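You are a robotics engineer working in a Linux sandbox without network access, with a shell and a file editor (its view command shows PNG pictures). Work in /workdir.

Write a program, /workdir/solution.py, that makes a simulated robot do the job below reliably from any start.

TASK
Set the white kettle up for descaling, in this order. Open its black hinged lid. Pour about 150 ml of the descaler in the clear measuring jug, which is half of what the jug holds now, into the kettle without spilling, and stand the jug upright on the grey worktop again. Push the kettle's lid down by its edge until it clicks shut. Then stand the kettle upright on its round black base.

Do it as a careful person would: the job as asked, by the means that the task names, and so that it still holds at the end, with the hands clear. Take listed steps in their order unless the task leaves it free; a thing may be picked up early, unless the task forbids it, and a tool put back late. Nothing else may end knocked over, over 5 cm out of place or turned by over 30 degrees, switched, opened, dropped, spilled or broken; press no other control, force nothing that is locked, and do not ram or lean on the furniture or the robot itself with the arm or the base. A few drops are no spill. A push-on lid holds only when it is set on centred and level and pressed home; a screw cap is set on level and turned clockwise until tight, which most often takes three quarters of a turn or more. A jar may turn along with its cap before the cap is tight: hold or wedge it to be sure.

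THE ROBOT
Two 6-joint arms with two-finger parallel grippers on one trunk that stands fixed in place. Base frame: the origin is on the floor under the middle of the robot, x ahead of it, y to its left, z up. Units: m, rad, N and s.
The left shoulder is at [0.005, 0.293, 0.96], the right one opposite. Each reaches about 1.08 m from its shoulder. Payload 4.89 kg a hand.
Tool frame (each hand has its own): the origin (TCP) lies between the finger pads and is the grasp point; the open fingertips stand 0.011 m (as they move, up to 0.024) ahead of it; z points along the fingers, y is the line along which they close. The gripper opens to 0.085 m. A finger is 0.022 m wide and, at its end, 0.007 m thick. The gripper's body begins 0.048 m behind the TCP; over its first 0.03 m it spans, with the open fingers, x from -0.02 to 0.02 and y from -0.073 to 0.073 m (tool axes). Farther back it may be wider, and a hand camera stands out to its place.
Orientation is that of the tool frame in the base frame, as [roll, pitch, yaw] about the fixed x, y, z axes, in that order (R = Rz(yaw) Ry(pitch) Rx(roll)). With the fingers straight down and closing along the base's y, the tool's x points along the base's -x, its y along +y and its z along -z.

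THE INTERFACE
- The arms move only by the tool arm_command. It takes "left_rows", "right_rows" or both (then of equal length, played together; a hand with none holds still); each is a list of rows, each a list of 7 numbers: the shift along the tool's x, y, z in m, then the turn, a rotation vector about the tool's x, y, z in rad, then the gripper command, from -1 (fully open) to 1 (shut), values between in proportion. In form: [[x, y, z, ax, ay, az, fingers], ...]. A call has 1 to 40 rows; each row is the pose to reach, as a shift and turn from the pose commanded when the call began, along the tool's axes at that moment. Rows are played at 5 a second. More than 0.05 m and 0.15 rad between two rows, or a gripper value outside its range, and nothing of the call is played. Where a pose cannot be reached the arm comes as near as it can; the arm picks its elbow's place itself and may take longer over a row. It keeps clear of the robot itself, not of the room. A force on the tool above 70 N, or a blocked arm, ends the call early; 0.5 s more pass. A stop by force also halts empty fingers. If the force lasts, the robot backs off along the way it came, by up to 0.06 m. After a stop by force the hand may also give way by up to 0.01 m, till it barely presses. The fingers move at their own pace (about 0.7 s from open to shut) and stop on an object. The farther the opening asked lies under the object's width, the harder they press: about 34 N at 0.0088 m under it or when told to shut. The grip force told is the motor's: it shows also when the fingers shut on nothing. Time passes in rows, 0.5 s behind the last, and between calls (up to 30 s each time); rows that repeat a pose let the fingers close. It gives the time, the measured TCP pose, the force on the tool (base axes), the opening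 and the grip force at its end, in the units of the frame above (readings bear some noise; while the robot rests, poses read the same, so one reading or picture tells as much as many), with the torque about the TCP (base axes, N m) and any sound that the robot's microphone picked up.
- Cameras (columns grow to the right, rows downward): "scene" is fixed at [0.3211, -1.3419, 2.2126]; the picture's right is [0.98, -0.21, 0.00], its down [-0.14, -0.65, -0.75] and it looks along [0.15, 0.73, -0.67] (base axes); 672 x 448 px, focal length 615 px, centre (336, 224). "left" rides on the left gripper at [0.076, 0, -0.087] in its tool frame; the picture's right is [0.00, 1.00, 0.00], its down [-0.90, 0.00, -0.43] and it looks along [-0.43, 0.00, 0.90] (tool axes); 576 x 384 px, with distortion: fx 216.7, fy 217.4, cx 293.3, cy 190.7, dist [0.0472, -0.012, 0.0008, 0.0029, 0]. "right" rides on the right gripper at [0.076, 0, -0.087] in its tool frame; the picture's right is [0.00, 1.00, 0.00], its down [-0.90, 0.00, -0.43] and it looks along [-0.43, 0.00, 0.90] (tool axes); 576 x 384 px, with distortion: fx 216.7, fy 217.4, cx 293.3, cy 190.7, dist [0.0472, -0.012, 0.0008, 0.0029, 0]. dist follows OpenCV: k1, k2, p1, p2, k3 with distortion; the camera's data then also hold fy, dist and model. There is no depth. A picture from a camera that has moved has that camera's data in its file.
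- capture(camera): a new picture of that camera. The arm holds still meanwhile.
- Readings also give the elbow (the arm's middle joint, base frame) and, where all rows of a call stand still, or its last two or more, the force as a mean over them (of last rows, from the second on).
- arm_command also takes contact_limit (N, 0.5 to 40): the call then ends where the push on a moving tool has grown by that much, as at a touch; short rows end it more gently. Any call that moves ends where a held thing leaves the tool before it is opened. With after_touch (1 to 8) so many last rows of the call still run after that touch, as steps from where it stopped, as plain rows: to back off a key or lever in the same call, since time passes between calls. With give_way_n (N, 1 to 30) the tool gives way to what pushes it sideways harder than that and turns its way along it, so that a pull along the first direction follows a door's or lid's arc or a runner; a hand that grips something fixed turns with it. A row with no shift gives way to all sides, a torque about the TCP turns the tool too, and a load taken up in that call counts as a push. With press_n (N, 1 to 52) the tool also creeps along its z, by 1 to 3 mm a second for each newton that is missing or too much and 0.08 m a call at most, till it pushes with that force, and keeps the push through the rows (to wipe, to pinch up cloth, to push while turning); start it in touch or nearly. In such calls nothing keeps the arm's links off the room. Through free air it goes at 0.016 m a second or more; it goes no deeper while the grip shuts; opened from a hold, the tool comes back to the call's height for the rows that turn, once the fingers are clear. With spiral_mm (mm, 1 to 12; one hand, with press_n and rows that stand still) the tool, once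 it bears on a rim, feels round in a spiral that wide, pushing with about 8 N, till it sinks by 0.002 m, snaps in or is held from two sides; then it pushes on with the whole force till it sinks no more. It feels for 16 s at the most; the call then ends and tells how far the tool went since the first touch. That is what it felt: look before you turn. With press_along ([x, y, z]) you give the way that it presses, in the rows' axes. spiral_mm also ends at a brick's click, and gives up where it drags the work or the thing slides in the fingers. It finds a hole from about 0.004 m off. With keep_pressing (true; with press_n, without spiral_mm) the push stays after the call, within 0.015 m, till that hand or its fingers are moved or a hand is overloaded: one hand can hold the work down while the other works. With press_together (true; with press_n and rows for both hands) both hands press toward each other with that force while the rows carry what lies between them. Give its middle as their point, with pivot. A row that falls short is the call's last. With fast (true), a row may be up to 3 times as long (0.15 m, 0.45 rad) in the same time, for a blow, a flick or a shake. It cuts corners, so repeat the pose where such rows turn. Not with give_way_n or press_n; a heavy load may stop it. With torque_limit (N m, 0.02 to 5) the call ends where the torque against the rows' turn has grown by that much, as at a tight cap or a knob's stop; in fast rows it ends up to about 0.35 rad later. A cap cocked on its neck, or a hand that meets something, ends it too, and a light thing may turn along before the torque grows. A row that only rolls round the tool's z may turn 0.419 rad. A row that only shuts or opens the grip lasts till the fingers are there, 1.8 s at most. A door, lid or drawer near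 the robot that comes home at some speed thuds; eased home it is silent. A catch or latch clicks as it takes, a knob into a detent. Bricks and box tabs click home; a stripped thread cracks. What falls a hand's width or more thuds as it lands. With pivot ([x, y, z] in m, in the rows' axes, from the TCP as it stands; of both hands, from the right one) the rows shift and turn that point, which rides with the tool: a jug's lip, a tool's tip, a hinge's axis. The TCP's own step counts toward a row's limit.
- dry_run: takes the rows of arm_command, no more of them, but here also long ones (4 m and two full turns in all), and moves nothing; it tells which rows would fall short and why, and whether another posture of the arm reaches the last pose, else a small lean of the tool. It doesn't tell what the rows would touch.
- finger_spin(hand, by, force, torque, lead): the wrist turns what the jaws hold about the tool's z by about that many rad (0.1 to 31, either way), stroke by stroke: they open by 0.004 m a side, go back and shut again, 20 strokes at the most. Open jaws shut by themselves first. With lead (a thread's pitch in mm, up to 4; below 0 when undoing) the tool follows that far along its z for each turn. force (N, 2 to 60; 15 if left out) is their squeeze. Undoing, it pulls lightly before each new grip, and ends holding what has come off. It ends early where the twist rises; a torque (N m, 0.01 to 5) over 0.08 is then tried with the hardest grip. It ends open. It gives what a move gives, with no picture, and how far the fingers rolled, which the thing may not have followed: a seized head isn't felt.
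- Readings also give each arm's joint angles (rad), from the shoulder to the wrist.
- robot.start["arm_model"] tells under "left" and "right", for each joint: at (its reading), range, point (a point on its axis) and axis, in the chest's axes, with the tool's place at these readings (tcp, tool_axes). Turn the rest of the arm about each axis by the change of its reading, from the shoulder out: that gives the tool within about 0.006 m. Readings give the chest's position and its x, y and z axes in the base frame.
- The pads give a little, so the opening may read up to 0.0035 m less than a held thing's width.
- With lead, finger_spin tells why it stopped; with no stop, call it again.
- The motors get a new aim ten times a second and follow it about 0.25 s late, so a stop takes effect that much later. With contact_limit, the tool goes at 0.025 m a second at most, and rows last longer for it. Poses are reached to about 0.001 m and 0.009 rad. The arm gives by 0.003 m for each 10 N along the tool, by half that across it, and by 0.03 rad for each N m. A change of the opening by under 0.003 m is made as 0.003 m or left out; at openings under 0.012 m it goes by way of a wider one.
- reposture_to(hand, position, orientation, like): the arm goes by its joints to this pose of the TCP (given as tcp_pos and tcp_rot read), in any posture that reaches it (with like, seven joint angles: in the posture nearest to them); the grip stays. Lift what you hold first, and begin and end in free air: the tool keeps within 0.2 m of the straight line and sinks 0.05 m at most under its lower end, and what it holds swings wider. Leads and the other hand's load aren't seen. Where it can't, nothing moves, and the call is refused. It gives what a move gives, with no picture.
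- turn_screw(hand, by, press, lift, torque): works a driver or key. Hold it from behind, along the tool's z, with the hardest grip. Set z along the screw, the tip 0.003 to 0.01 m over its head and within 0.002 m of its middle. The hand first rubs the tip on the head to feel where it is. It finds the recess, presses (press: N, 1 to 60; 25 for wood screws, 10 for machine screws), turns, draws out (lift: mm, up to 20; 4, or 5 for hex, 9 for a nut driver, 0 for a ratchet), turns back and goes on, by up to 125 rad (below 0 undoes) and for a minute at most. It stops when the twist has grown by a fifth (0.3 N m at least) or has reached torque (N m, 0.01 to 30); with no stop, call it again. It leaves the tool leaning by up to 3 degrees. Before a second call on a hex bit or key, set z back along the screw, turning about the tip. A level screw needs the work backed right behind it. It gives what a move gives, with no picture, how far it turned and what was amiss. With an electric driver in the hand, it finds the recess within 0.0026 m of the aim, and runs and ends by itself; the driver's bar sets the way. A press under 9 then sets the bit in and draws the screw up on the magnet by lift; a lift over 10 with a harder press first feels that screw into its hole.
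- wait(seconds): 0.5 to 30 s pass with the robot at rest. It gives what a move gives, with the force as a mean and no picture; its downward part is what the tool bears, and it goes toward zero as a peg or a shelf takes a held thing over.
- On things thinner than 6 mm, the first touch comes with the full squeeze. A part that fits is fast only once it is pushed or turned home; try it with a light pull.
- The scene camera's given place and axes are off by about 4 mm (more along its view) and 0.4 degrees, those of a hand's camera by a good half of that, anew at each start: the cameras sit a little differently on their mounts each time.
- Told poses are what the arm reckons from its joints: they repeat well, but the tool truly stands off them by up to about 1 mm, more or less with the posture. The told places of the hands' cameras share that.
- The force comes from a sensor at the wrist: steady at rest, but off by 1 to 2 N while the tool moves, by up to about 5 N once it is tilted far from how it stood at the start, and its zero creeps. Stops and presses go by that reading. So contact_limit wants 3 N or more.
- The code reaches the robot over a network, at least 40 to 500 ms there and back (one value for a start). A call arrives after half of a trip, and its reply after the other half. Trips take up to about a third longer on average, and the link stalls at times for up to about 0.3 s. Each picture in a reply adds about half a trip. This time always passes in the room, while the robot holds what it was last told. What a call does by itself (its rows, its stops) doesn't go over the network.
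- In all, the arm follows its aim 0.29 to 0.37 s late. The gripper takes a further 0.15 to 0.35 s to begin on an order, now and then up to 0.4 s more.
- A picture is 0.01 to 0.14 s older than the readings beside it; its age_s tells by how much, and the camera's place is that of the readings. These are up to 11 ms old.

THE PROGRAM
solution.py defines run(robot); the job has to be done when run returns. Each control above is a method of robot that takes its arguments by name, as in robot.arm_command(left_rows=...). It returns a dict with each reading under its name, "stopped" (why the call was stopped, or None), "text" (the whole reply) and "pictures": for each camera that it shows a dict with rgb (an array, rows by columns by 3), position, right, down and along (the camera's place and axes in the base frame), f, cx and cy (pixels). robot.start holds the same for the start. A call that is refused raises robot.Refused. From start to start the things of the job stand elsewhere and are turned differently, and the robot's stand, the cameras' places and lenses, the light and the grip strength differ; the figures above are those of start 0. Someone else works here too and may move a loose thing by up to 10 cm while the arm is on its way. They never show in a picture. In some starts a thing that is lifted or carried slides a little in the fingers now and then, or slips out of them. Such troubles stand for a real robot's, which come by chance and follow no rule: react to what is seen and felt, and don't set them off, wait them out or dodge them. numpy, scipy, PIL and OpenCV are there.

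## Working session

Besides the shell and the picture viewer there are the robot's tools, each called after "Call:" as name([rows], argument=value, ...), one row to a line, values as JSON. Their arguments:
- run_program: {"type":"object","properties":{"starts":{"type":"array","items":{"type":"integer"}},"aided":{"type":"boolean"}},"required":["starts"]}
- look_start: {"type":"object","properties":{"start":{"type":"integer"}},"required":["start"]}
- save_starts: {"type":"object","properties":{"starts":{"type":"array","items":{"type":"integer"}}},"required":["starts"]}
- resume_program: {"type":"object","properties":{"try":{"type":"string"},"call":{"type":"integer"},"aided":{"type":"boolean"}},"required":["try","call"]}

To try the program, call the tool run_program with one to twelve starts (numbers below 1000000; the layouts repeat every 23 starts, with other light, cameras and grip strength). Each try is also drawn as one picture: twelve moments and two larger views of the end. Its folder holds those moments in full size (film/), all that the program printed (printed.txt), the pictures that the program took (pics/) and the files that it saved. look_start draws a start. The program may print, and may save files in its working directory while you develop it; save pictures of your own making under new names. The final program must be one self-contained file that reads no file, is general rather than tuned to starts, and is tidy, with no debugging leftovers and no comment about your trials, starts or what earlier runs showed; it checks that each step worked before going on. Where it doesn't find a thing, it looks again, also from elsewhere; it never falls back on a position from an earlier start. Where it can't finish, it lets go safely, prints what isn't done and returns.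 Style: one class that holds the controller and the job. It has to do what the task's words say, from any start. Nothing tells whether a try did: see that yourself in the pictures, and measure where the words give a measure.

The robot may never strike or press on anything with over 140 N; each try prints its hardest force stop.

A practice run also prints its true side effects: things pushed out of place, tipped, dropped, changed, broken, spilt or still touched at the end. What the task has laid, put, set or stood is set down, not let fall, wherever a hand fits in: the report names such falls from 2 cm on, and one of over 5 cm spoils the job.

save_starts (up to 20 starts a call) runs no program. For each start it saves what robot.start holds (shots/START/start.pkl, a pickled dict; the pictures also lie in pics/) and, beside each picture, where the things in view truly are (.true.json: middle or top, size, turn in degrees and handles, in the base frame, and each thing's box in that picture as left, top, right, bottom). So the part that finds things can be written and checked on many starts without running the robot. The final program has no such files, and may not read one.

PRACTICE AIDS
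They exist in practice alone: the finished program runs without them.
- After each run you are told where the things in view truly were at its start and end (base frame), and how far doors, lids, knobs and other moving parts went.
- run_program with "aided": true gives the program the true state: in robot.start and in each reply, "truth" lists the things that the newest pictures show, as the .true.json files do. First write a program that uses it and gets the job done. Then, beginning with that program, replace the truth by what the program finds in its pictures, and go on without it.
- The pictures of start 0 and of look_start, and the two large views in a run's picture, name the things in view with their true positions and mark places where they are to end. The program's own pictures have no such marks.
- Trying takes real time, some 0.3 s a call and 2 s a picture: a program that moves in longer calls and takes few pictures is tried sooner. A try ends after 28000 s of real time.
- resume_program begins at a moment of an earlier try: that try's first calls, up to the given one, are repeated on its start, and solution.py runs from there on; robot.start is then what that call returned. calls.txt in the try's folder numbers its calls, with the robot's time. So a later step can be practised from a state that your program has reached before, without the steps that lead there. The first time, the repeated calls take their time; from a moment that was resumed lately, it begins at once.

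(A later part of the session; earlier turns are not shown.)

```bash
cd /workdir && cat src/e_vision*
```

```text
    # ---- Seeing: a thing is found by laying its outline on the edges in the pictures ----

    def snap(self, hand):
        """A view: a hand camera's picture with its edges, in which what lies behind the other arm is not free."""
        view = self.prepare(self.note(self.robot.capture(camera=hand))["pictures"][hand], self.gap(hand))
        return self.screen({**view, "camera": view["camera"] @ self.mount[hand]}, OTHER[hand])

    def screen(self, view, hand):
        """Shortens the view's free depths to the balls that cover an arm."""
        _, centres, radii = self.arm_balls(hand, self.joints(hand)[None], self.gap(hand))
        centres = moved(inv(view["camera"]), centres[0])
        for u, v, depth, radius in zip(*self.pixels(view, centres), centres[:, 2], radii):
            if depth > 0.1:
                disc = cv2.circle(np.zeros(view["free"].shape, np.uint8), (int(u), int(v)), int(view["f"] * radius / depth), 1, -1)
                view["free"][disc > 0] = np.minimum(view["free"][disc > 0], depth)
        return view

    def find_mount(self, hand, picture):
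        """How a camera sits off its told place, going by the open fingers in its picture."""
        view, tool = self.prepare(picture, FULL_GAP), self.tool(hand)
        view["free"][3:-3, 3:-3] = 1
        seen = self.fit([view], "gripper", FINGERS, tool, CAMERA, (3, 2.5, 3.5, 0.15, 0.15, 0.15), 800)
        return inv(view["camera"]) @ tool @ inv(seen) @ view["camera"]

    @staticmethod
    def edges(image, noise):
        """Maps of edge strength (up to about 200) for 24 directions, measured against the noise and the strongest edge nearby."""
        u, v = np.meshgrid(*[np.arange(-10, 11)] * 2)
        slopes = []
        for angle in np.arange(12) * 15 * DEG:
            across, along = u * np.cos(angle) + v * np.sin(angle), v * np.cos(angle) - u * np.sin(angle)
            kernel = across * np.exp(-across ** 2 / 2 - along ** 2 / 32)
            slopes.append(cv2.filter2D(image, -1, kernel / np.sum(kernel * across)))
        slopes = np.array(slopes + [-slope for slope in slopes])
        shares = slopes / np.hypot(cv2.GaussianBlur(cv2.dilate(slopes.max(0), np.ones((3, 3))), (0, 0), 1), noise)
        return (200 * np.clip(shares, 0, 1.1) ** 2).astype(np.uint8)

    def prepare(self, picture, gap):
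        """Adds the picture's edges, sharp and widened, and a map of the depths to which the sight is free."""
        grey = picture["rgb"].astype(np.float32) @ np.float32([0.5, 0.3, 0.2])
        sharp = self.edges(grey, 0.8 + 0.02 * cv2.GaussianBlur(grey, (0, 0), 3))
        wide = np.array([cv2.GaussianBlur(cv2.dilate(layer, np.ones((5, 5))), (0, 0), 1.2) for layer in sharp])
        rows, columns = np.indices(grey.shape)
        aside = np.abs(columns - picture["cx"]) - 950 * gap
        free = 9.0 * (rows < np.interp(aside, [-12, -10, 28, 60, 220], [325, 205, 205, 250, 325]))
        free[:3] = free[:, :3] = free[:, -3:] = 0
        camera = pose(picture["position"], np.transpose([picture[axis] for axis in ("right", "down", "along")]))
        return {**picture, "camera": camera, "free": free, "sharp": sharp, "wide": wide}

    @staticmethod
    def pixels(view, points):
        """Columns and rows of points given in the camera's frame."""
        k1, k2, p1, p2, _ = view["dist"]
        x, y = (points[..., k] / np.maximum(points[..., 2], 1e-3) for k in (0, 1))
        square = np.minimum(x * x + y * y, 3)
        gain = 1 + square * (k1 + k2 * square)
        return (view["cx"] + view["f"] * (x * gain + 2 * p1 * x * y + p2 * (square + 2 * x * x)),
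                view["cy"] + view["fy"] * (y * gain + 2 * p2 * x * y + p1 * (square + 2 * y * y)))

    def trace(self, view, name, outline, places):
        """Where an outline's edges fall in a view for each of the poses: column, row, direction (0 to 24) and weight."""
        middle, tangent, outward, normal = np.split(outline[:, :12], 4, axis=1)
        wide, thick, side, _, facing, taper, weight = outline[:, 12:].T
        seen_from = inv(view["camera"]) @ places
        eyes = inv(seen_from)[:, :3, 3]
        a, b, c = (eyes @ axis.T - dot(middle, axis) for axis in (outward / wide[:, None], normal / thick[:, None], tangent))
        size = np.hypot(a, b)
        cosine = (1 + taper * c) / size
        side = np.where(side == 0, -np.sign(b), side)
        sine = side * np.sqrt(np.maximum(1 - cosine ** 2, 0))
        offsets = (((a * cosine - b * sine) * wide / size)[..., None] * outward
                   + ((b * cosine + a * sine) * thick / size)[..., None] * normal)
        points = moved(seen_from, middle + offsets)
        u, v = self.pixels(view, points)
        u2, v2 = self.pixels(view, moved(seen_from, middle + offsets + 0.001 * (tangent + taper[:, None] * offsets)))
        inside = (points[..., 2] > 0.02) & (np.abs(cosine) < 0.98) & ((facing == 0) | (a > 0))
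        inside &= points[..., 2] < map_coordinates(view["free"], [v, u], order=0)
        kettle = places if name == "kettle" else self.where("kettle")
        if kettle is not None:
            local = inv(kettle) @ places
            inside &= ~self.behind_kettle(moved(local, eyes[:, None]), moved(local, middle + offsets))
        length = np.minimum(np.hypot(u2 - u, v2 - v) * points[..., 2] / (0.001 * view["f"]), 1)
        direction = np.arctan2(side * (u - u2), side * (v2 - v)) / (15 * DEG) % 24
        return u, v, direction, weight * inside * length

    def match(self, views, name, outline, places, layer):
        """For each of the poses, the summed strength of the edges under the outline, and how much of it shows."""
        strength = shown = 0
        for view in views:
            u, v, direction, weight = self.trace(view, name, outline, places)
            seen = weight > 0
            either = seen & (outline[:, 15] == 0)
            edges = np.zeros((2, *u.shape))
            for k, which in enumerate((seen, either)):
                at = [direction[which] + 12 * k, v[which], u[which]]
                edges[k, which] = map_coordinates(view[layer], at, float, order=1, mode="grid-wrap") / 200
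            strength, shown = strength + dot(edges.max(0), weight), shown + weight.sum(1)
        return strength, shown

    def evidence(self, views, name, outline, places, layer):
        """The strength beyond what chance gives."""
        strength, shown = self.match(views, name, outline, places, layer)
        return strength - CHANCE[layer] * shown

    def fit(self, views, name, outline, place, pivot, spread, first=300):
        """The pose near place, shifted and turned about the pivot by about spread, at which the outline lies best."""
        def poses(steps):
            result = np.tile(np.eye(4), (len(steps), 1, 1))
            result[:, :3, :3] = Rotation.from_rotvec(steps[:, 3:] * spread[3:] * DEG).as_matrix()
            result[:, :3, 3] = steps[:, :3] * spread[:3] / 1000 + pivot - result[:, :3, :3] @ pivot
            return place @ result

        random, mean, scatter, spread = np.random.default_rng(0), np.zeros(6), np.eye(6), np.array(spread, float)
        for count, layer in [(first, "wide")] + [(100, "wide")] * 4 + [(100, "sharp")] * 10:
            steps = random.multivariate_normal(mean, scatter, count)
            scores = self.evidence(views, name, outline, poses(steps), layer) - 0.3 * dot(steps, steps)
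            better = steps[np.argsort(-scores)[:16]]
            shares = unit(np.arange(16.0, 0, -1) ** 0.75) ** 2
            scatter = 0.35 * scatter + 0.65 * (better - mean).T * shares @ (better - mean)
            mean = shares @ better
        return poses(mean[None])[0]

    def outline(self, name):
        if name == "kettle":
            return np.vstack([ROUND_PARTS[name], RIMS[name][(RIMS[name][:, 0] < -0.04) | (self.lid > 0)], HANDLES[name], LID[self.lid]])
        return ROUND_PARTS[name] if name == "base" else np.vstack([ROUND_PARTS[name], RIMS[name], HANDLES[name]])

    def likeness(self, views, name, outline, place):
        """The mean strength of the edges under an outline, and how much of it shows."""
        strength, shown = self.match(views, name, outline, place[None], "sharp")
        return strength[0] / max(shown[0], 1), shown[0]

    def found(self, views, name, outline, place, least):
        likeness, shown = self.likeness(views, name, outline, place)
        return likeness * min(shown / least, 1) > FOUND[name]

    def peaks(self, views, name, outline, xs, ys, count):
        """The spots on the worktop at which the outline lies best."""
        spots = np.tile(standing(0, 0, 0), (len(xs), len(ys), 1, 1))
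        spots[..., 0, 3], spots[..., 1, 3] = xs[:, None], ys
        scores = np.array([self.evidence(views, name, outline, row, "wide") for row in spots])
        tops = scores == maximum_filter(scores, 5)
        return spots[tops][np.argsort(-scores[tops])[:count]]

    def find_corner(self, views):
        """Finds the worktop's near right corner."""
        edges = np.vstack(WORKTOP_EDGES)
        spot = self.peaks(views, "worktop", edges, np.arange(0.25, 0.52, 0.007), np.arange(-0.5, -0.14, 0.007), 1)[0]
        spot = self.fit(views, "worktop", edges, spot, 0.2 * (X + Y), (4, 4, 1, 0.1, 0.1, 0.3), 100)
        if all(self.found(views, "worktop", edge, spot, 20) for edge in WORKTOP_EDGES):
            self.corner = tuple(spot[:2, 3])
        return self.corner

    def search(self, name, views):
        """Looks for a thing all over the worktop, and for the kettle on its base too."""
        xs, ys = (start + np.arange(0.02, 0.62, 0.008) for start in self.corner)
        rough = np.vstack([ROUND_PARTS[name], RIMS[name][RIMS[name][:, 0] > -0.04]]) if name in RIMS else ROUND_PARTS[name]
        spots = list(self.peaks(views, name, rough[::2], xs, ys, 6))
        if name == "kettle" and "base" in self.place:
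            spots.append(pose(BASE_SEAT * Z) @ self.place["base"])
        turns = np.array([turn(Z, yaw * DEG) for yaw in range(0, 360, 6)])
        options = []
        for lid in LID if name == "kettle" else [self.lid]:
            with self.supposing(lid=lid):
                outline, guesses = self.outline(name), np.array(spots)[:, None] @ turns
                scores = np.array([self.evidence(views, name, outline, guess, "wide") for guess in guesses])
                for k in np.argsort(-scores.max(1))[:3]:
                    guess = guesses[k, scores[k].argmax()]
                    place = self.fit(views, name, outline, guess, 0.1 * Z, self.freedom(name, guess), 150)
                    if self.found(views, name, outline, place, 60):
                        options.append((self.evidence(views, name, outline, place[None], "sharp")[0], place))
        if options:
            self.place[name] = self.settled(self.best(options)[1])
        return bool(options)

    def by_base(self, place):
        return "base" in self.place and apart(place, self.place["base"])[0] < 0.165

    def freedom(self, name, place):
        """How far a standing thing may be off the given pose; the kettle may lean where it overlaps its base."""
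        return PERCHED_SPREAD if name == "kettle" and self.by_base(place) else STANDING_SPREAD

    @staticmethod
    def settled(place):
        """The upright pose on the worktop, or on the base, that is meant by this one, unless it clearly leans."""
        middle = moved(place, 0.1 * Z[None])[0]
        height = BASE_SEAT * (place[2, 3] > WORKTOP_Z + BASE_SEAT / 2)
        return place if tilt_of(place) > 2 * DEG else standing(*middle[:2], yaw_of(place), height)

    def refit(self, name, views):
        """Looks for a thing, standing or held, near where it should be, and tells whether it is there."""
        hand = next((hand for hand, (held, _) in self.load.items() if held == name), None)
        outline, places = self.outline(name), [self.where(name)]
        pivot, spread = (inv(self.load[hand][1])[:3, 3], HELD_SPREAD[name]) if hand else (0.1 * Z, self.freedom(name, places[0]))
        for scale, tries in (0.35, 100), (1, 1000), (0.8, 300):
            places.append(self.fit(views, name, outline, places[-1], pivot, scale * np.array(spread), tries))
        place = places[self.evidence(views, name, outline, np.array(places), "sharp").argmax()]
        likeness, shown = self.likeness(views, name, outline, place)
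        if likeness < STILL_THERE[name] + 1 / np.sqrt(max(shown, 1)):
            return False
        if hand:
            self.load[hand] = name, inv(self.aim[hand]) @ place
        else:
            self.place[name] = self.settled(place)
        return True

    def confirm(self, name, views, least=0):
        """It is trouble if a thing isn't where it should be, unless less than least of its outline would show there."""
        if self.likeness(views, name, self.outline(name), self.where(name))[1] >= least and not self.refit(name, views):
            if name not in [held for held, _ in self.load.values()]:
                self.search(name, views)
            raise Trouble(f"the {name} isn't where it was")

    def check_lid(self, views):
        """Sees whether the lid stands open; in doubt it is as it was."""
        with self.supposing(lid=LID_OPEN):
            likeness, shown = self.likeness(views, "kettle", LID[LID_OPEN], self.where("kettle"))
        if shown > 18:
            self.lid = LID_OPEN * (likeness > (0.17 if self.lid else 0.26))

    def level_evidence(self, view, jug):
        """How well the edge of the liquid's darker, greener surface shows in a view of the jug, for each of the AMOUNTS."""
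        up, levels = jug[2, :3], np.linspace(-0.05, 0.1, 76)
        outward = loop(1, 0, 60)
        red, green, _ = cv2.split(np.log(view["rgb"].astype(np.float32) + 15))
        views = [view, {**view, "sharp": self.edges(cv2.GaussianBlur(100 * (red - green), (0, 0), 0.8), 0.5)}]
        scores = []
        for level in np.interp(AMOUNTS, [self.volume(tilt_of(jug), level) + 1e-3 * level for level in levels], levels):
            heights = (level * up[2] - JUG_INSIDE * outward @ up) / (up[2] + JUG_FLARE * outward @ up)
            edge = outward * (JUG_INSIDE + JUG_FLARE * heights[:, None]) + np.outer(heights, Z)
            outline = stroke(edge, up, dark=True, weight=heights[1:] > JUG_FLOOR + 0.004)
            scores.append(self.evidence(views, "jug", outline, jug[None], "sharp")[0])
        return np.array(scores)
```

```bash
cd /workdir && cat src/f_job*
```

```text
    # ---- Looking ----

    def survey(self):
        """Looks over the worktop from one place after another until everything not in a hand is found."""
        hands = [hand for hand in HANDS if hand not in self.load]
        names = [name for name in ("base", "kettle", "jug") if name not in [held for held, _ in self.load.values()]]
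        views = []
        for count, (x, y, bearing) in enumerate([(0.52, -0.1, -140), (0.5, 0.14, 140), (0.7, -0.08, -110),
                                                 (0.6, 0.05, 100), (0.5, -0.05, 180), (0.62, 0.1, -160)], 1):
            hand = hands[0] if bearing < 0 else hands[-1]
            try:
                views.append(self.look([hand], np.array([x, y, 1.0]), (bearing + np.array([0, 30, -30, 60, -60])) * DEG,
                                       (65, 78) if count < 3 else (52, 65, 78), (0.42, 0.47)))
            except Trouble as trouble:
                print("Skipping a view:", trouble)
            if len(views) >= 3 and (self.corner or self.find_corner(views)) and all(self.search(name, views) for name in names):
                return self.check_lid(views)
        raise Trouble("not everything is to be seen")

    def inspect(self, name, hand):
        """Looks at a standing thing from above and aside, and confirms its place."""
        place = self.place[name]
        bearings = yaw_of(place) + np.array([110, -110, 80, -80, 140, -140, 180, 40, -40]) * DEG
        height, elevations, distances = {"kettle": (0.17, (58, 72), (0.27, 0.33)), "jug": (0.06, (55, 70), (0.27, 0.33))}[name]
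        target, sights = place[:3, 3] + height * Z, moved(place, ring(0.055, 0.05, 6)) if name == "jug" else ()
        views = [self.look([hand, OTHER[hand]], target, bearings, elevations, distances, sights)]
        self.confirm(name, views)
        if name == "kettle":
            self.check_lid(views)

    def watch(self, hand, tools, target, bearings, elevations, sights):
        """Brings the free hand's camera to bear on the target, if there is room clear of where the working hand will go."""
        self.reserved = {hand: self.inverse(hand, np.asarray(tools))}
        choices = self.viewpoints([OTHER[hand]], target, bearings, elevations, (0.32, 0.4, 0.48, 0.56), sights)
        self.reserved = {}
        self.go_to_view(choices)

    # ---- Handling ----

    def reach_for(self, hand, name, way, gap):
        """Goes to the first pose of way(), confirms the thing's place from there, and feels along the rest."""
        self.park(OTHER[hand])
        self.travel(hand, way()[0], gap)
        self.confirm(name, [self.snap(hand)])
        self.follow(hand, way()[:1])
        if self.follow(hand, way(), 0.016, touch=6):
            raise Trouble(f"the hand met something on its way to the {name}")

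    def take(self, hand, name, grip, gap, widths):
        """Grips a standing thing; the opening must then lie within widths."""
        self.reach_for(hand, name, lambda: [self.place[name] @ grip @ BACK, self.place[name] @ grip], gap)
        self.jaws(hand, 0)
        if not widths[0] < self.gap(hand) < widths[1]:
            raise Trouble(f"the grip on the {name} isn't right")

    def let_go(self, hand, gap):
        """Opens the fingers and draws the hand back along them."""
        self.jaws(hand, gap)
        self.load.pop(hand, None)
        if self.follow(hand, [self.aim[hand] @ BACK], 0.016, touch=6):
            raise Trouble("the hand caught on something as it drew back")

    def carry(self, hand, places, step=0.025, angle=0.1, touch=None):
        """Moves the held thing through these poses of its own."""
        return self.follow(hand, np.asarray(places) @ inv(self.load[hand][1]), step, angle, touch)

    def set_down(self, hand, place):
        """Lowers the held thing on to the place till it is borne, and lets go."""
        name = self.load[hand][0]
        self.carry(hand, [pose(np.clip(self.where(name)[2, 3] - place[2, 3], 0.014, 0.025) * Z) @ place], 0.015)
        if not self.carry(hand, [pose(-0.025 * Z) @ place], 0.004, touch=8 if name == "kettle" else 4):
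            raise Trouble(f"the {name} isn't borne by anything")
        self.place[name] = place
        self.let_go(hand, min(self.gap(hand) + (0.014 if name == "kettle" else 0.02), 0.07))

    def make_easy(self, *steps):
        """Slides or turns the kettle where the steps, given as (plan, lid angle), are awkward as it stands."""
        _, path = self.plan_shift(steps)
        if path is not None:
            hand, grip = self.need(self.plan_sliding(path), "slide the kettle")
            self.take(hand, "kettle", grip, 0.05, (0.012, 0.034))
            self.follow(hand, self.place["kettle"] @ inv(path[0]) @ path @ grip, 0.008, 0.06)
            self.place["kettle"] = self.aim[hand] @ inv(grip)
            self.let_go(hand, 0.05)
            self.inspect("kettle", hand)

    def put_jug_back(self, hand):
        """Stands the held jug where it stood, or else as near to there as there is room."""
        self.upright(hand)
        plan = self.plan_return(hand)
        if plan[0] < 0.5:
            self.park(OTHER[hand])
            plan = self.plan_return(hand)
        path, goal = self.need(plan, "put the jug back")
        for leg in path[:9], path[9:]:
            self.carry(hand, leg)
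            self.refit("jug", [self.snap(hand)])
        self.set_down(hand, goal)

    def recover(self):
        """Sets down whatever is held, and frees the hands."""
        for hand in HANDS:
            if hand in self.load and self.gap(hand) < 0.012:
                del self.load[hand]
        for hand, (name, _) in list(self.load.items()):
            if name == "jug":
                self.put_jug_back(hand)
            else:
                now, home = self.where("kettle"), self.place["kettle"]
                self.park(OTHER[hand])
                self.carry(hand, [standing(*place[:2, 3], yaw_of(place), KETTLE_LIFT) for place in (now, home)], 0.02, 0.08)
                self.set_down(hand, home)
        for hand in HANDS:
            if self.clearance(hand, self.joints(hand)[None], gap=FULL_GAP, alone=True)[0] < 0.015:
                self.let_go(hand, min(max(self.gap(hand) + 0.022, 0.05), 0.07))

    # ---- Pouring ----

    @staticmethod
    def volume(tilt, level):
        """Millilitres in the jug at a tilt, where the liquid's surface crosses the jug's axis at this level."""
        heights = np.linspace(JUG_FLOOR, JUG_LIP[2], 284)
        radii = JUG_INSIDE + JUG_FLARE * heights
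        cut = np.clip((level - heights) / (radii * np.tan(max(tilt, 0.01))), -1, 1)
        return 1e6 * np.trapezoid(radii ** 2 * (np.arccos(-cut) + cut * np.sqrt(1 - cut ** 2)), heights)

    def kept(self, tilt):
        """Millilitres that the jug keeps at a tilt, while the rest runs out."""
        return self.volume(tilt, JUG_LIP[2] - JUG_WEIR * np.tan(tilt))

    def tip(self, hand, side, tilt):
        now = tilt_of(self.where("jug"))
        tilts = np.linspace(now, tilt, 2 + int(abs(tilt - now) / 0.08))[1:]
        self.carry(hand, [self.pouring(side, angle) for angle in tilts], 0.03, 0.13)

    def upright(self, hand):
        """Tips the held jug back and away from the kettle."""
        if tilt_of(self.where("jug")) > 15 * DEG:
            self.tip(hand, yaw_of(self.where("jug")), 0.0)

    def check_hold(self, hand):
        """Sees how the jug sits in the hand; it is trouble if it has slid far. Gives the view."""
        view = self.snap(hand)
        self.confirm("jug", [view])
        if inv(self.load[hand][1])[2, 3] > JUG_GRIP[2] + 0.012:
            raise Trouble("the jug is sliding out of the fingers")
        return view

    def check_kettle(self, hand):
        """Sees with the free hand that the kettle still stands where it did, with its lid open."""
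        views = [self.snap(OTHER[hand])]
        self.confirm("kettle", views, 18)
        self.check_lid(views)
        if not self.lid:
            raise Trouble("the lid fell shut")

    def gauge(self, hand, side, expected, doubt):
        """Millilitres in the held jug, read off the edge of its surface at tilts too small to pour."""
        scores = -((AMOUNTS - expected) / doubt) ** 2
        for count, tilt in enumerate((44, 41, 38, 35), 1):
            self.tip(hand, side, tilt * DEG)
            self.pause(0.5)
            scores += self.level_evidence(self.check_hold(hand), self.where("jug"))
            amount = AMOUNTS[scores.argmax()]
            if count > 1 and scores.max() > scores[np.abs(AMOUNTS - amount) > 16].max() + 6:
                break
        return amount

    def meter(self, hand, side):
        """Pours a little less than the measure, reads what is left, and tops up.

        The measure lies between the 150 ml and the half fill asked for, where they differ.
        """
        self.left = self.gauge(hand, side, self.left, 120)
        self.full = self.full or self.left
        goal, error, tilts = self.full - np.sqrt(MEASURE * self.full / 2), 0.0, np.linspace(76, 30, 47) * DEG
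        for spare in (10, 0, 0, 0):
            if self.left < goal + 9:
                return
            self.check_kettle(hand)
            tilt = np.interp(goal + spare - error, [self.kept(tilt) for tilt in tilts], tilts)
            for seconds in 2, 4:
                self.tip(hand, side, tilt)
                self.pause(seconds)
                self.check_hold(hand)
            expected = self.kept(tilt_of(self.where("jug")))
            self.left = self.gauge(hand, side, min(expected + error, self.left), 30)
            error = self.left - expected if error else 0.7 * (self.left - expected)
        if self.left > goal + 15:
            raise Trouble("too little runs out of the jug")

    # ---- The job ----

    def open_lid(self):
        if self.lid:
            return
        self.make_easy((self.plan_opening, 0), (self.plan_shutting, LID_OPEN), (self.plan_carrying, 0), (self.plan_pouring, LID_OPEN))
        hand, grip = self.need(self.plan_opening(), "open the lid")
        self.take(hand, "kettle", grip, 0.05, (0.014, 0.032))
        self.follow(hand, self.knob_poses(grip)[1], 0.02, 0.08)
        self.lid = LID_OPEN
        self.let_go(hand, 0.05)
        self.inspect("kettle", hand)
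        if not self.lid:
            raise Trouble("the lid didn't stay open")

    def pour(self):
        if not self.poured:
            self.open_lid()
            self.make_easy((self.plan_pouring, LID_OPEN))
            self.inspect("jug", self.need(self.plan_pouring(), "pour")[0])
            hand, grip = self.need(self.plan_pouring(), "pour")
            self.take(hand, "jug", grip, 0.07, (0.04, 0.058))
            self.load[hand] = "jug", inv(grip)
            self.check_hold(hand)
            kettle, start = self.place["kettle"], JUG_LIFT @ self.place["jug"]
            side = self.need(self.plan_pouring_side(hand, grip, start), "pour")
            path = self.need(self.plan_jug_carry(hand, grip, start, self.pouring(side, 0)), "carry the jug")

            sweep = np.array([self.place["jug"], *path[::2], *[self.pouring(side, tilt * DEG) for tilt in (20, 40, 60, 74)]])
            bearings = side + np.array([90, -90, 120, -120, 60, -60, 150, -150, 180]) * DEG
            self.watch(hand, sweep @ grip, kettle[:3, 3] + 0.17 * Z, bearings, (35, 48, 22, 60), moved(kettle, ring(0.06, 0.2, 8)))
            for leg in [pose(0.025 * Z) @ self.place["jug"]], path[:9], path[9:]:
                self.check_kettle(hand)
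                self.carry(hand, leg)
                self.check_hold(hand)
            self.meter(hand, side)
            self.poured = True
            self.put_jug_back(hand)
        self.inspect("jug", min(HANDS, key=lambda hand: apart(self.aim[hand], self.place["jug"])[0]))
        print(f"Poured {self.full - self.left:.0f} ml of {self.full:.0f} ml.")

    def shut_lid(self):
        if not self.lid:
            return
        self.make_easy((self.plan_shutting, LID_OPEN))
        hand, flip, lean = self.need(self.plan_shutting(), "shut the lid")
        self.reach_for(hand, "kettle", lambda: self.push_poses(flip, lean)[0][:-1], 0.04)
        _, arc, press = self.push_poses(flip, lean)
        self.heard = ""
        self.follow(hand, arc, 0.012)
        pressed = self.follow(hand, press, touch=8)
        self.lid = 0.0
        self.follow(hand, [pose(0.08 * Z) @ self.aim[hand]])
        self.inspect("kettle", hand)
        if self.lid or not (pressed or "click" in self.heard):
            raise Trouble("the lid didn't shut")

    def follow_kettle(self, hand):
        """Confirms the kettle in both hands' pictures, and the base where the free hand sees it past the kettle."""
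        views = [self.snap(side) for side in (OTHER[hand], hand)]
        self.confirm("kettle", views)
        if self.by_base(self.where("kettle")):
            self.refit("base", views)
        else:
            self.confirm("base", views, 18)

    def seated(self):
        offset = self.place["kettle"][:2, 3] - self.place["base"][:2, 3]
        return np.linalg.norm(offset) < 0.01 and tilt_of(self.place["kettle"]) < 4.5 * DEG

    def seat_kettle(self):
        self.shut_lid()
        if self.seated():
            return
        self.make_easy((self.plan_carrying, 0))
        hand, grip = self.need(self.plan_carrying(), "carry the kettle")
        self.take(hand, "kettle", grip, 0.052, (0.022, 0.046))
        self.load[hand] = "kettle", inv(grip)
        start, base = self.place["kettle"], self.place["base"]
        way = self.need(self.plan_kettle_way(hand, grip, start), "carry the kettle")
        stops = self.kettle_stops(start, *way)
        sights = moved(base, np.vstack([ring(0.088, 0.02, 8), ring(0.06, 0.12, 3), ring(0.06, 0.24, 3)]))
        bearings = -SIDE[hand] * np.array([110, 90, 130, 150, 170, 190, 70]) * DEG
        sweep = [*(through(stops, 0.07, 0.4) @ grip), stops[-1] @ grip @ BACK]
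        self.watch(hand, sweep, base[:3, 3] + [-0.05, 0, 0.11], bearings, (32, 45, 58), sights)
        self.carry(hand, stops[:1], 0.008)
        for count in range(12):
            self.follow_kettle(hand)
            leg = self.kettle_stops(start, *way)[min(count, len(stops) - 1):count + 2]
            distance, twist = apart(self.where("kettle"), leg[-1])
            if self.carry(hand, leg, *((0.01, 0.05, 12) if count else (0.02, 0.08))):
                raise Trouble("the kettle met something on its way")
            if len(leg) == 1 and distance < 0.005 and twist < 3 * DEG:
                break
        self.set_down(hand, standing(*leg[-1][:2, 3], yaw_of(leg[-1]), BASE_SEAT))
        self.follow_kettle(hand)
        if not self.seated() or self.lid:
            raise Trouble("the kettle doesn't sit on its base with the lid shut")

    def insist(self, step):
        """Tries a step, and after any trouble frees the hands, looks afresh and tries again."""
        for attempt in range(5):
            try:
                if attempt:
                    self.recover()
                if attempt or not self.place:
                    self.survey()
                step()
                return True
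            except (Trouble, self.robot.Refused) as trouble:
                print(f"Trouble at {self.readings['time']:.0f} s: {trouble}.")
        return False

    def run(self):
        steps = [("opening the lid", self.open_lid), ("pouring the descaler", self.pour),
                 ("shutting the lid", self.shut_lid), ("standing the kettle on its base", self.seat_kettle)]
        while steps and self.insist(steps[0][1]):
            steps.pop(0)
        for action in [self.recover] * bool(steps) + [lambda: self.park("right"), lambda: self.park("left")]:
            with contextlib.suppress(Trouble, self.robot.Refused):
                action()
        print("Not done: " + ", ".join(name for name, _ in steps) + "." if steps else "Done.")


def run(robot):
    KettleJob(robot).run()
```

```bash
cd /workdir && cat dev/aid.py dev/mock.py dev/mockall.sh dev/kev.sh dev/ed.py dev/show.py; ls runs | tail -30
```

```text
import pickle,time
def kabsch(A,B):
    A=np.array(A,float);B=np.array(B,float);a,b=A.mean(0),B.mean(0);U,_,V=np.linalg.svd((B-b).T@(A-a));R=U@np.diag([1,1,np.linalg.det(U@V)])@V;return pose(b-R@a,R)
def true_pose(t,name):
    if name=='base':
        b=t['kettle base'];p=b.get('top') or b['centre'];return standing(p[0],p[1],0)
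    if name=='jug':
        j=t['measuring jug'];c=np.array(j['centre']);y=j['yaw']*DEG
        if j['tilt']==0 and j['foot_top_z'][0]<0.912:
            p=c-0.0145*heading(y);return standing(p[0],p[1],y)
        d=unit(np.array(j['handles'][0])-c);side=unit(np.cross(Z,d));R=np.stack([d,side,np.cross(d,side)],1)@turn(Y,np.arctan2(0.0075,0.081))[:3,:3]
        return pose(c-R@[0.0145,0,0.0725],R)
    k=t['kettle'];l=t['kettle lid'];y=k['yaw']*DEG
    if k['tilt']==0 and k['foot_top_z'][0]<0.912:
        p=np.array(k['centre'])-0.0285*heading(y);return standing(p[0],p[1],y)
    A=[(0.0285,0,0.098),(0.1225,0,0.113),HINGE,HINGE+0.1*Y];B=[k['centre'],k['handles'][0],l['pivot'],np.array(l['pivot'])+0.1*unit(np.array(l['axis']))]
    if abs(l['now'])<1: A.append((-0.016,0,0.222));B.append(l['handles'][0])
    return kabsch(A,B)
class Dev(KettleJob):
    """the real program, recording pictures and, where given, the truth"""
    def __init__(s,robot):
        s.truth={};s.log=[];s.ev=[];s.tag='';super().__init__(robot);s.note(robot.start)
    def note(s,r):
        for t in r.get('truth') or []: s.truth[t['name']]=t
        return super().note(r)
    def say(s,*a): s.ev.append('%5.0f '%s.readings['time']+' '.join(map(str,a)))
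    def record(s,cam,pic):
        pic={**pic,'rgb':cv2.imencode('.png',pic['rgb'])[1]}
        s.log.append(dict(tag=s.tag,cam=cam,pic=pic,truth=dict(s.truth),fresh=[t['name'] for t in s.readings.get('truth') or []],readings={k:v for k,v in s.readings.items() if k not in('pictures','truth','arm_model','text')},
            place=dict(s.place),load=dict(s.load),lid=s.lid,corner=s.corner,aim=dict(s.aim)))
    def snap(s,cam):
        import sys;s.tag='/'.join(sys._getframe(k).f_code.co_name for k in(3,2,1))
        v=super().snap(cam);s.record(cam,s.readings['pictures'][cam]);v['n']=len(s.log)-1;return v
    def likeness(s,views,name,outline,place):
        r=super().likeness(views,name,outline,place);s.last=place,*r;return r
    def tell(s,what,name,views,before):
        F,q,sh=s.last;f=lambda D:'[%d %d %d|%.1f %.1f %.1f]'%(*np.round(D[:3,3]*1000),*Rotation.from_matrix(D[:3,:3]).as_rotvec()/DEG)
        held=[h for h in s.load if s.load[h][0]==name];out=[what,s.tag[:-5],views[-1]['n'],name+'*'*len(held),'q%.2f/%.0f'%(q,sh)]
        if before is not None: out+=['mv',f(inv(before)@F)]
        with contextlib.suppress(KeyError): out+=['err',f(inv(true_pose(s.truth,name))@F)]
        s.say(*out,*['gap%.1f/%.0f'%(s.gap(h)*1000,s.readings[h+'_gripper_force']) for h in held])
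    def search(s,name,views):
        ok=super().search(name,views)
        if ok: s.likeness(views,name,s.outline(name),s.place[name])
        s.tell('search' if ok else 'MISS',name,views,None);return ok
    def refit(s,name,views):
        before=s.where(name);ok=super().refit(name,views);s.tell('fit' if ok else 'NOFIT',name,views,before);return ok
    def check_lid(s,views):
        super().check_lid(views);s.say('lid %d q%.2f/%.0f'%(s.lid>0,*s.last[1:]),s.truth.get('kettle lid',{}).get('now',''))
    def follow(s,hand,poses,*a,**k):
        before=s.aim[hand]
        try: r=super().follow(hand,poses,*a,**k)
        except Trouble as t:
            s.say('FOLLOW',t,hand,'from',s.inverse(hand,before[None]).round(2),'to',s.inverse(hand,np.array(poses[-1:])).round(2),'at',np.round(s.readings[hand+'_joint angles'],2),'other',np.round(s.joints(OTHER[hand]),2),repr(s.readings['text'][:300]),'\n',s.inverse(hand,np.array(poses)).round(2)[::max(1,len(poses)//10)]);raise
        if r: import sys;s.say('touch',sys._getframe(1).f_code.co_name,sys._getframe(2).f_code.co_name,'short %.1f'%(apart(poses[-1],s.tool(hand))[0]*1000),s.force(hand))
        return r
    def recover(s):
        s.say('RECOVER');super().recover()
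    def level_evidence(s,view,jug):
        e=super().level_evidence(view,jug);k=e.argmax();s.say('level tilt %.1f'%(tilt_of(jug)/DEG),AMOUNTS[k],'%.1f/%.1f'%(e[k],e[np.abs(AMOUNTS-AMOUNTS[k])>16].max()));return e
    def gauge(s,hand,side,expected,doubt):
        r=super().gauge(hand,side,expected,doubt);s.say('GAUGE expected %.0f read %.0f'%(expected,r));return r
    def tip(s,hand,side,tilt):
        if tilt>50*DEG: s.say('tip %.1f'%(tilt/DEG))
        super().tip(hand,side,tilt)
    def save(s):
        pickle.dump(s.log,open('log.pkl','wb'));open('events.txt','w').write('\n'.join(s.ev)+'\n')
class Mocked(KettleJob):
    def __init__(s,robot):
        s.truth={t['name']:t for t in robot.start['truth']};super().__init__(robot);s.inside=300
    def find_mount(s,*a): pass
    def snap(s,cam): return None
    def match(s,*a): return [0],[0]
    def find_corner(s,views):
        w=s.truth['sink unit worktop']['top'];s.corner=(w[0]-0.311,w[1]-0.29);return True
    def search(s,name,views):
        if name not in s.place: s.place[name]=true_pose(s.truth,name)
        return True
    def confirm(s,*a,**k): pass
    def refit(s,*a): return True
    def check_lid(s,*a): pass
    def level_evidence(s,view,jug): return -np.abs(AMOUNTS-s.inside)
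    def tip(s,hand,side,tilt):
        super().tip(hand,side,tilt)
        if tilt>50*DEG: s.inside=min(s.inside,s.volume(tilt,JUG_LIP[2]-JUG_WEIR*np.tan(tilt)))
    def watch(s,hand,*a):
        super().watch(hand,*a);print('W' if apart(s.aim[OTHER[hand]],s.rest_pose(OTHER[hand]))[0]>0.001 else 'blind',end=' ')
    def make_easy(s,*steps):
        a=s.place['kettle'];super().make_easy(*steps)
        if a is not s.place['kettle']: print('slide%d'%len(steps),end=' ')
def dump_jug(s):
    """practice only: empties the jug on the worktop, so that the report tells what was left in it"""
    jug=s.place['jug'];R=[]
    def arc(x,y,a): return [standing(x,y,a)@pose([0,0,0.25])@turn(Y,-t)@pose(-JUG_LIP) for t in np.linspace(0,95*DEG,14)]
    for hand,f in itertools.product(HANDS,(1,-1)):
        grip=frame(JUG_GRIP,-Z-0.06*X,f*Y);e=s.ease(hand,through([jug@grip,JUG_LIFT@jug@grip]),gap=0.07,near='jug')
        if e>=0: R+=[(min(e,s.ease(hand,through(np.array([JUG_LIFT@jug]+arc(*p,a))@grip),gap=0.05,load=('jug',inv(grip)))),(hand,grip,arc(*p,a))) for a in np.arange(0,360,20)*DEG for p in[(0.5,0),(0.5,-0.1),(0.55,0.05)]]
    hand,grip,P=s.need(s.best(R),'dump')
    s.take(hand,'jug',grip,0.07,(0.04,0.058));s.load[hand]='jug',inv(grip);s.carry(hand,[JUG_LIFT@jug]);s.carry(hand,P);s.pause(10)
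def run(robot):
    if type(robot).__name__=='Mock': return Mocked(robot).run()
    s=Dev(robot)
    for c,p in robot.start['pictures'].items(): s.tag='start';s.record(c,p)
    try:
        s.run()
        if DUMP: dump_jug(s)
    finally: s.save()
DUMP=False
_route=KettleJob.route
def _timed(s,hand,goal):
    t=time.time();r=_route(s,hand,goal);t=time.time()-t
    if r is None or t>1: print('route%s%.1f'%('X' if r is None else '',t),end=' ')
    return r
Mocked.route=_timed
"""kinematic stand-in for the robot, to catch logic errors and planning gaps offline"""
import sys,json,pickle,time,numpy as np
ns={'__name__':'sol'};exec(compile(open('/workdir/solution.py').read(),'solution.py','exec'),ns);globals().update({k:v for k,v in ns.items() if not k.startswith('__')})
class Mock:
    Refused=ValueError
    def __init__(m,s):
        m.start=pickle.load(open(f'/workdir/shots/{s}/start.pkl','rb'));m.T={}
        for c in['left','right','scene']:
            for t in json.load(open(f'/workdir/shots/{s}/pics/000_{c}.true.json'))['things']: m.T[t['name']]={**m.T.get(t['name'],{}),**t}
        m.start['truth']=list(m.T.values());m.r={k:v for k,v in m.start.items() if k!='pictures'}
        m.P={h:pose(m.r[h+'_tcp_pos'],Rotation.from_euler('xyz',m.r[h+'_tcp_rot']).as_matrix()) for h in HANDS};m.n=0
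    def reply(m,dt,**kw):
        m.n+=1;m.r['time']+=dt
        for h in HANDS:
            m.r[h+'_tcp_pos']=m.P[h][:3,3].tolist();m.r[h+'_tcp_rot']=Rotation.from_matrix(m.P[h][:3,:3]).as_euler('xyz').tolist()
            m.r[h+'_joint angles']=np.insert(KettleJob.inverse(h,m.P[h][None])[0],2,0).tolist();m.r[h+'_mean force']=[0,0,0]
        return {**m.r,**kw}
    def arm_command(m,contact_limit=None,**kw):
        for h in HANDS:
            rows=np.array(kw.get(h+'_rows',[]))
            if len(rows):
                Ts=[m.P[h]]+[m.P[h]@pose(r[:3],Rotation.from_rotvec(r[3:6]).as_matrix()) for r in rows];assert len(rows)<=40
                for a,b in zip(Ts,Ts[1:]): d,t=apart(a,b);assert d<=0.05 and t<=0.15,(d,t)
                n=len(rows);g=(1-rows[-1,6])/2*0.0853;was=m.r[h+'_finger_gap']
                m.r[h+'_finger_gap']=g if g>0 else {50:0.0235,70:0.049,52:0.035}.get(round(was*1000),was)
                if contact_limit in(4,8): m.P[h]=Ts[int(n*0.4)];return m.reply(2,stopped='as much as was asked')
                m.P[h]=Ts[-1]
        return m.reply(0.2*n+0.9)
    def wait(m,seconds): return m.reply(seconds)
    def capture(m,camera): return m.reply(0.2,pictures={camera:m.start['pictures'][camera]})
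if __name__=='__main__':
    for s in map(int,sys.argv[1:]):
        print(s,end=': ');m=Mock(s);t=time.time();ns['run'](m);print('  sim %.0f calls %d cpu %.1f'%(m.r['time'],m.n,time.time()-t))
#!/bin/bash
cd /tmp && (python3 /workdir/dev/mock.py $(seq ${1:-0} $((${1:-0}+11))) > /tmp/m1.txt 2>&1 & python3 /workdir/dev/mock.py $(seq $((${1:-0}+12)) ${2:-22}) > /tmp/m2.txt 2>&1; wait); cat /tmp/m1.txt /tmp/m2.txt | tr '\n' ' ' | sed 's/cpu [0-9.]* /&\n/g; s/Poured 150 ml of 300 ml./P/g'
#!/bin/bash
# kettle-carry events and anything amiss
for r in "$@"; do echo "== $r"; grep "kettle\*\|follow_kettle.* kettle \|set_down\|RECOVER\|NOFIT\|MISS\|GAUGE" /workdir/runs/$r/events.txt | sed 's/fit seat_kettle.follow_kettle//' | cut -c1-130; done
def sub(f,a,b):
    s=open(f).read();assert s.count(a)==1,(f,a,s.count(a));open(f,'w').write(s.replace(a,b))
def between(f,a,b,new):
    s=open(f).read();i=s.index(a);j=s.index(b,i);open(f,'w').write(s[:i]+new+s[j:])
import sys;sys.path.insert(0,'/workdir/dev')
from sol import *
L=load(sys.argv[1]);ims=[]
idx=[int(i) for i in sys.argv[2].split(',')];names=sys.argv[3].split(',') if len(sys.argv)>3 and sys.argv[3] else []
for i in idx:
    l=L[i];v=view_of(l);J.place={};J.load={};items=[]
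    for n in names:
        with contextlib.suppress(KeyError): items.append((n,J.outline(n,LID_OPEN*(l['truth']['kettle lid']['now']>40)),true_pose(l['truth'],n)))
    ims.append(overlay(v,items,2) if names else v['rgb'])
mont(ims,int(sys.argv[4]) if len(sys.argv)>4 else 3,'/workdir/dev/o.png',float(sys.argv[5]) if len(sys.argv)>5 else (0.55 if names else 1.1),['%d %s'%(i,L[i]['tag']) for i in idx])
025_start13
025_start14
025_start15
025_start16
025_start17
025_start7
026_start13
026_start16
026_start7
027_start13
027_start16
028_start1000
028_start1001
029_start13
029_start16
030_start13
030_start16
031_start7
032_start13
033_start13
034_start13
034_start16
035_start13
035_start16
036_start13
036_start16
037_start13
037_start16
038_start13
039_start13
```

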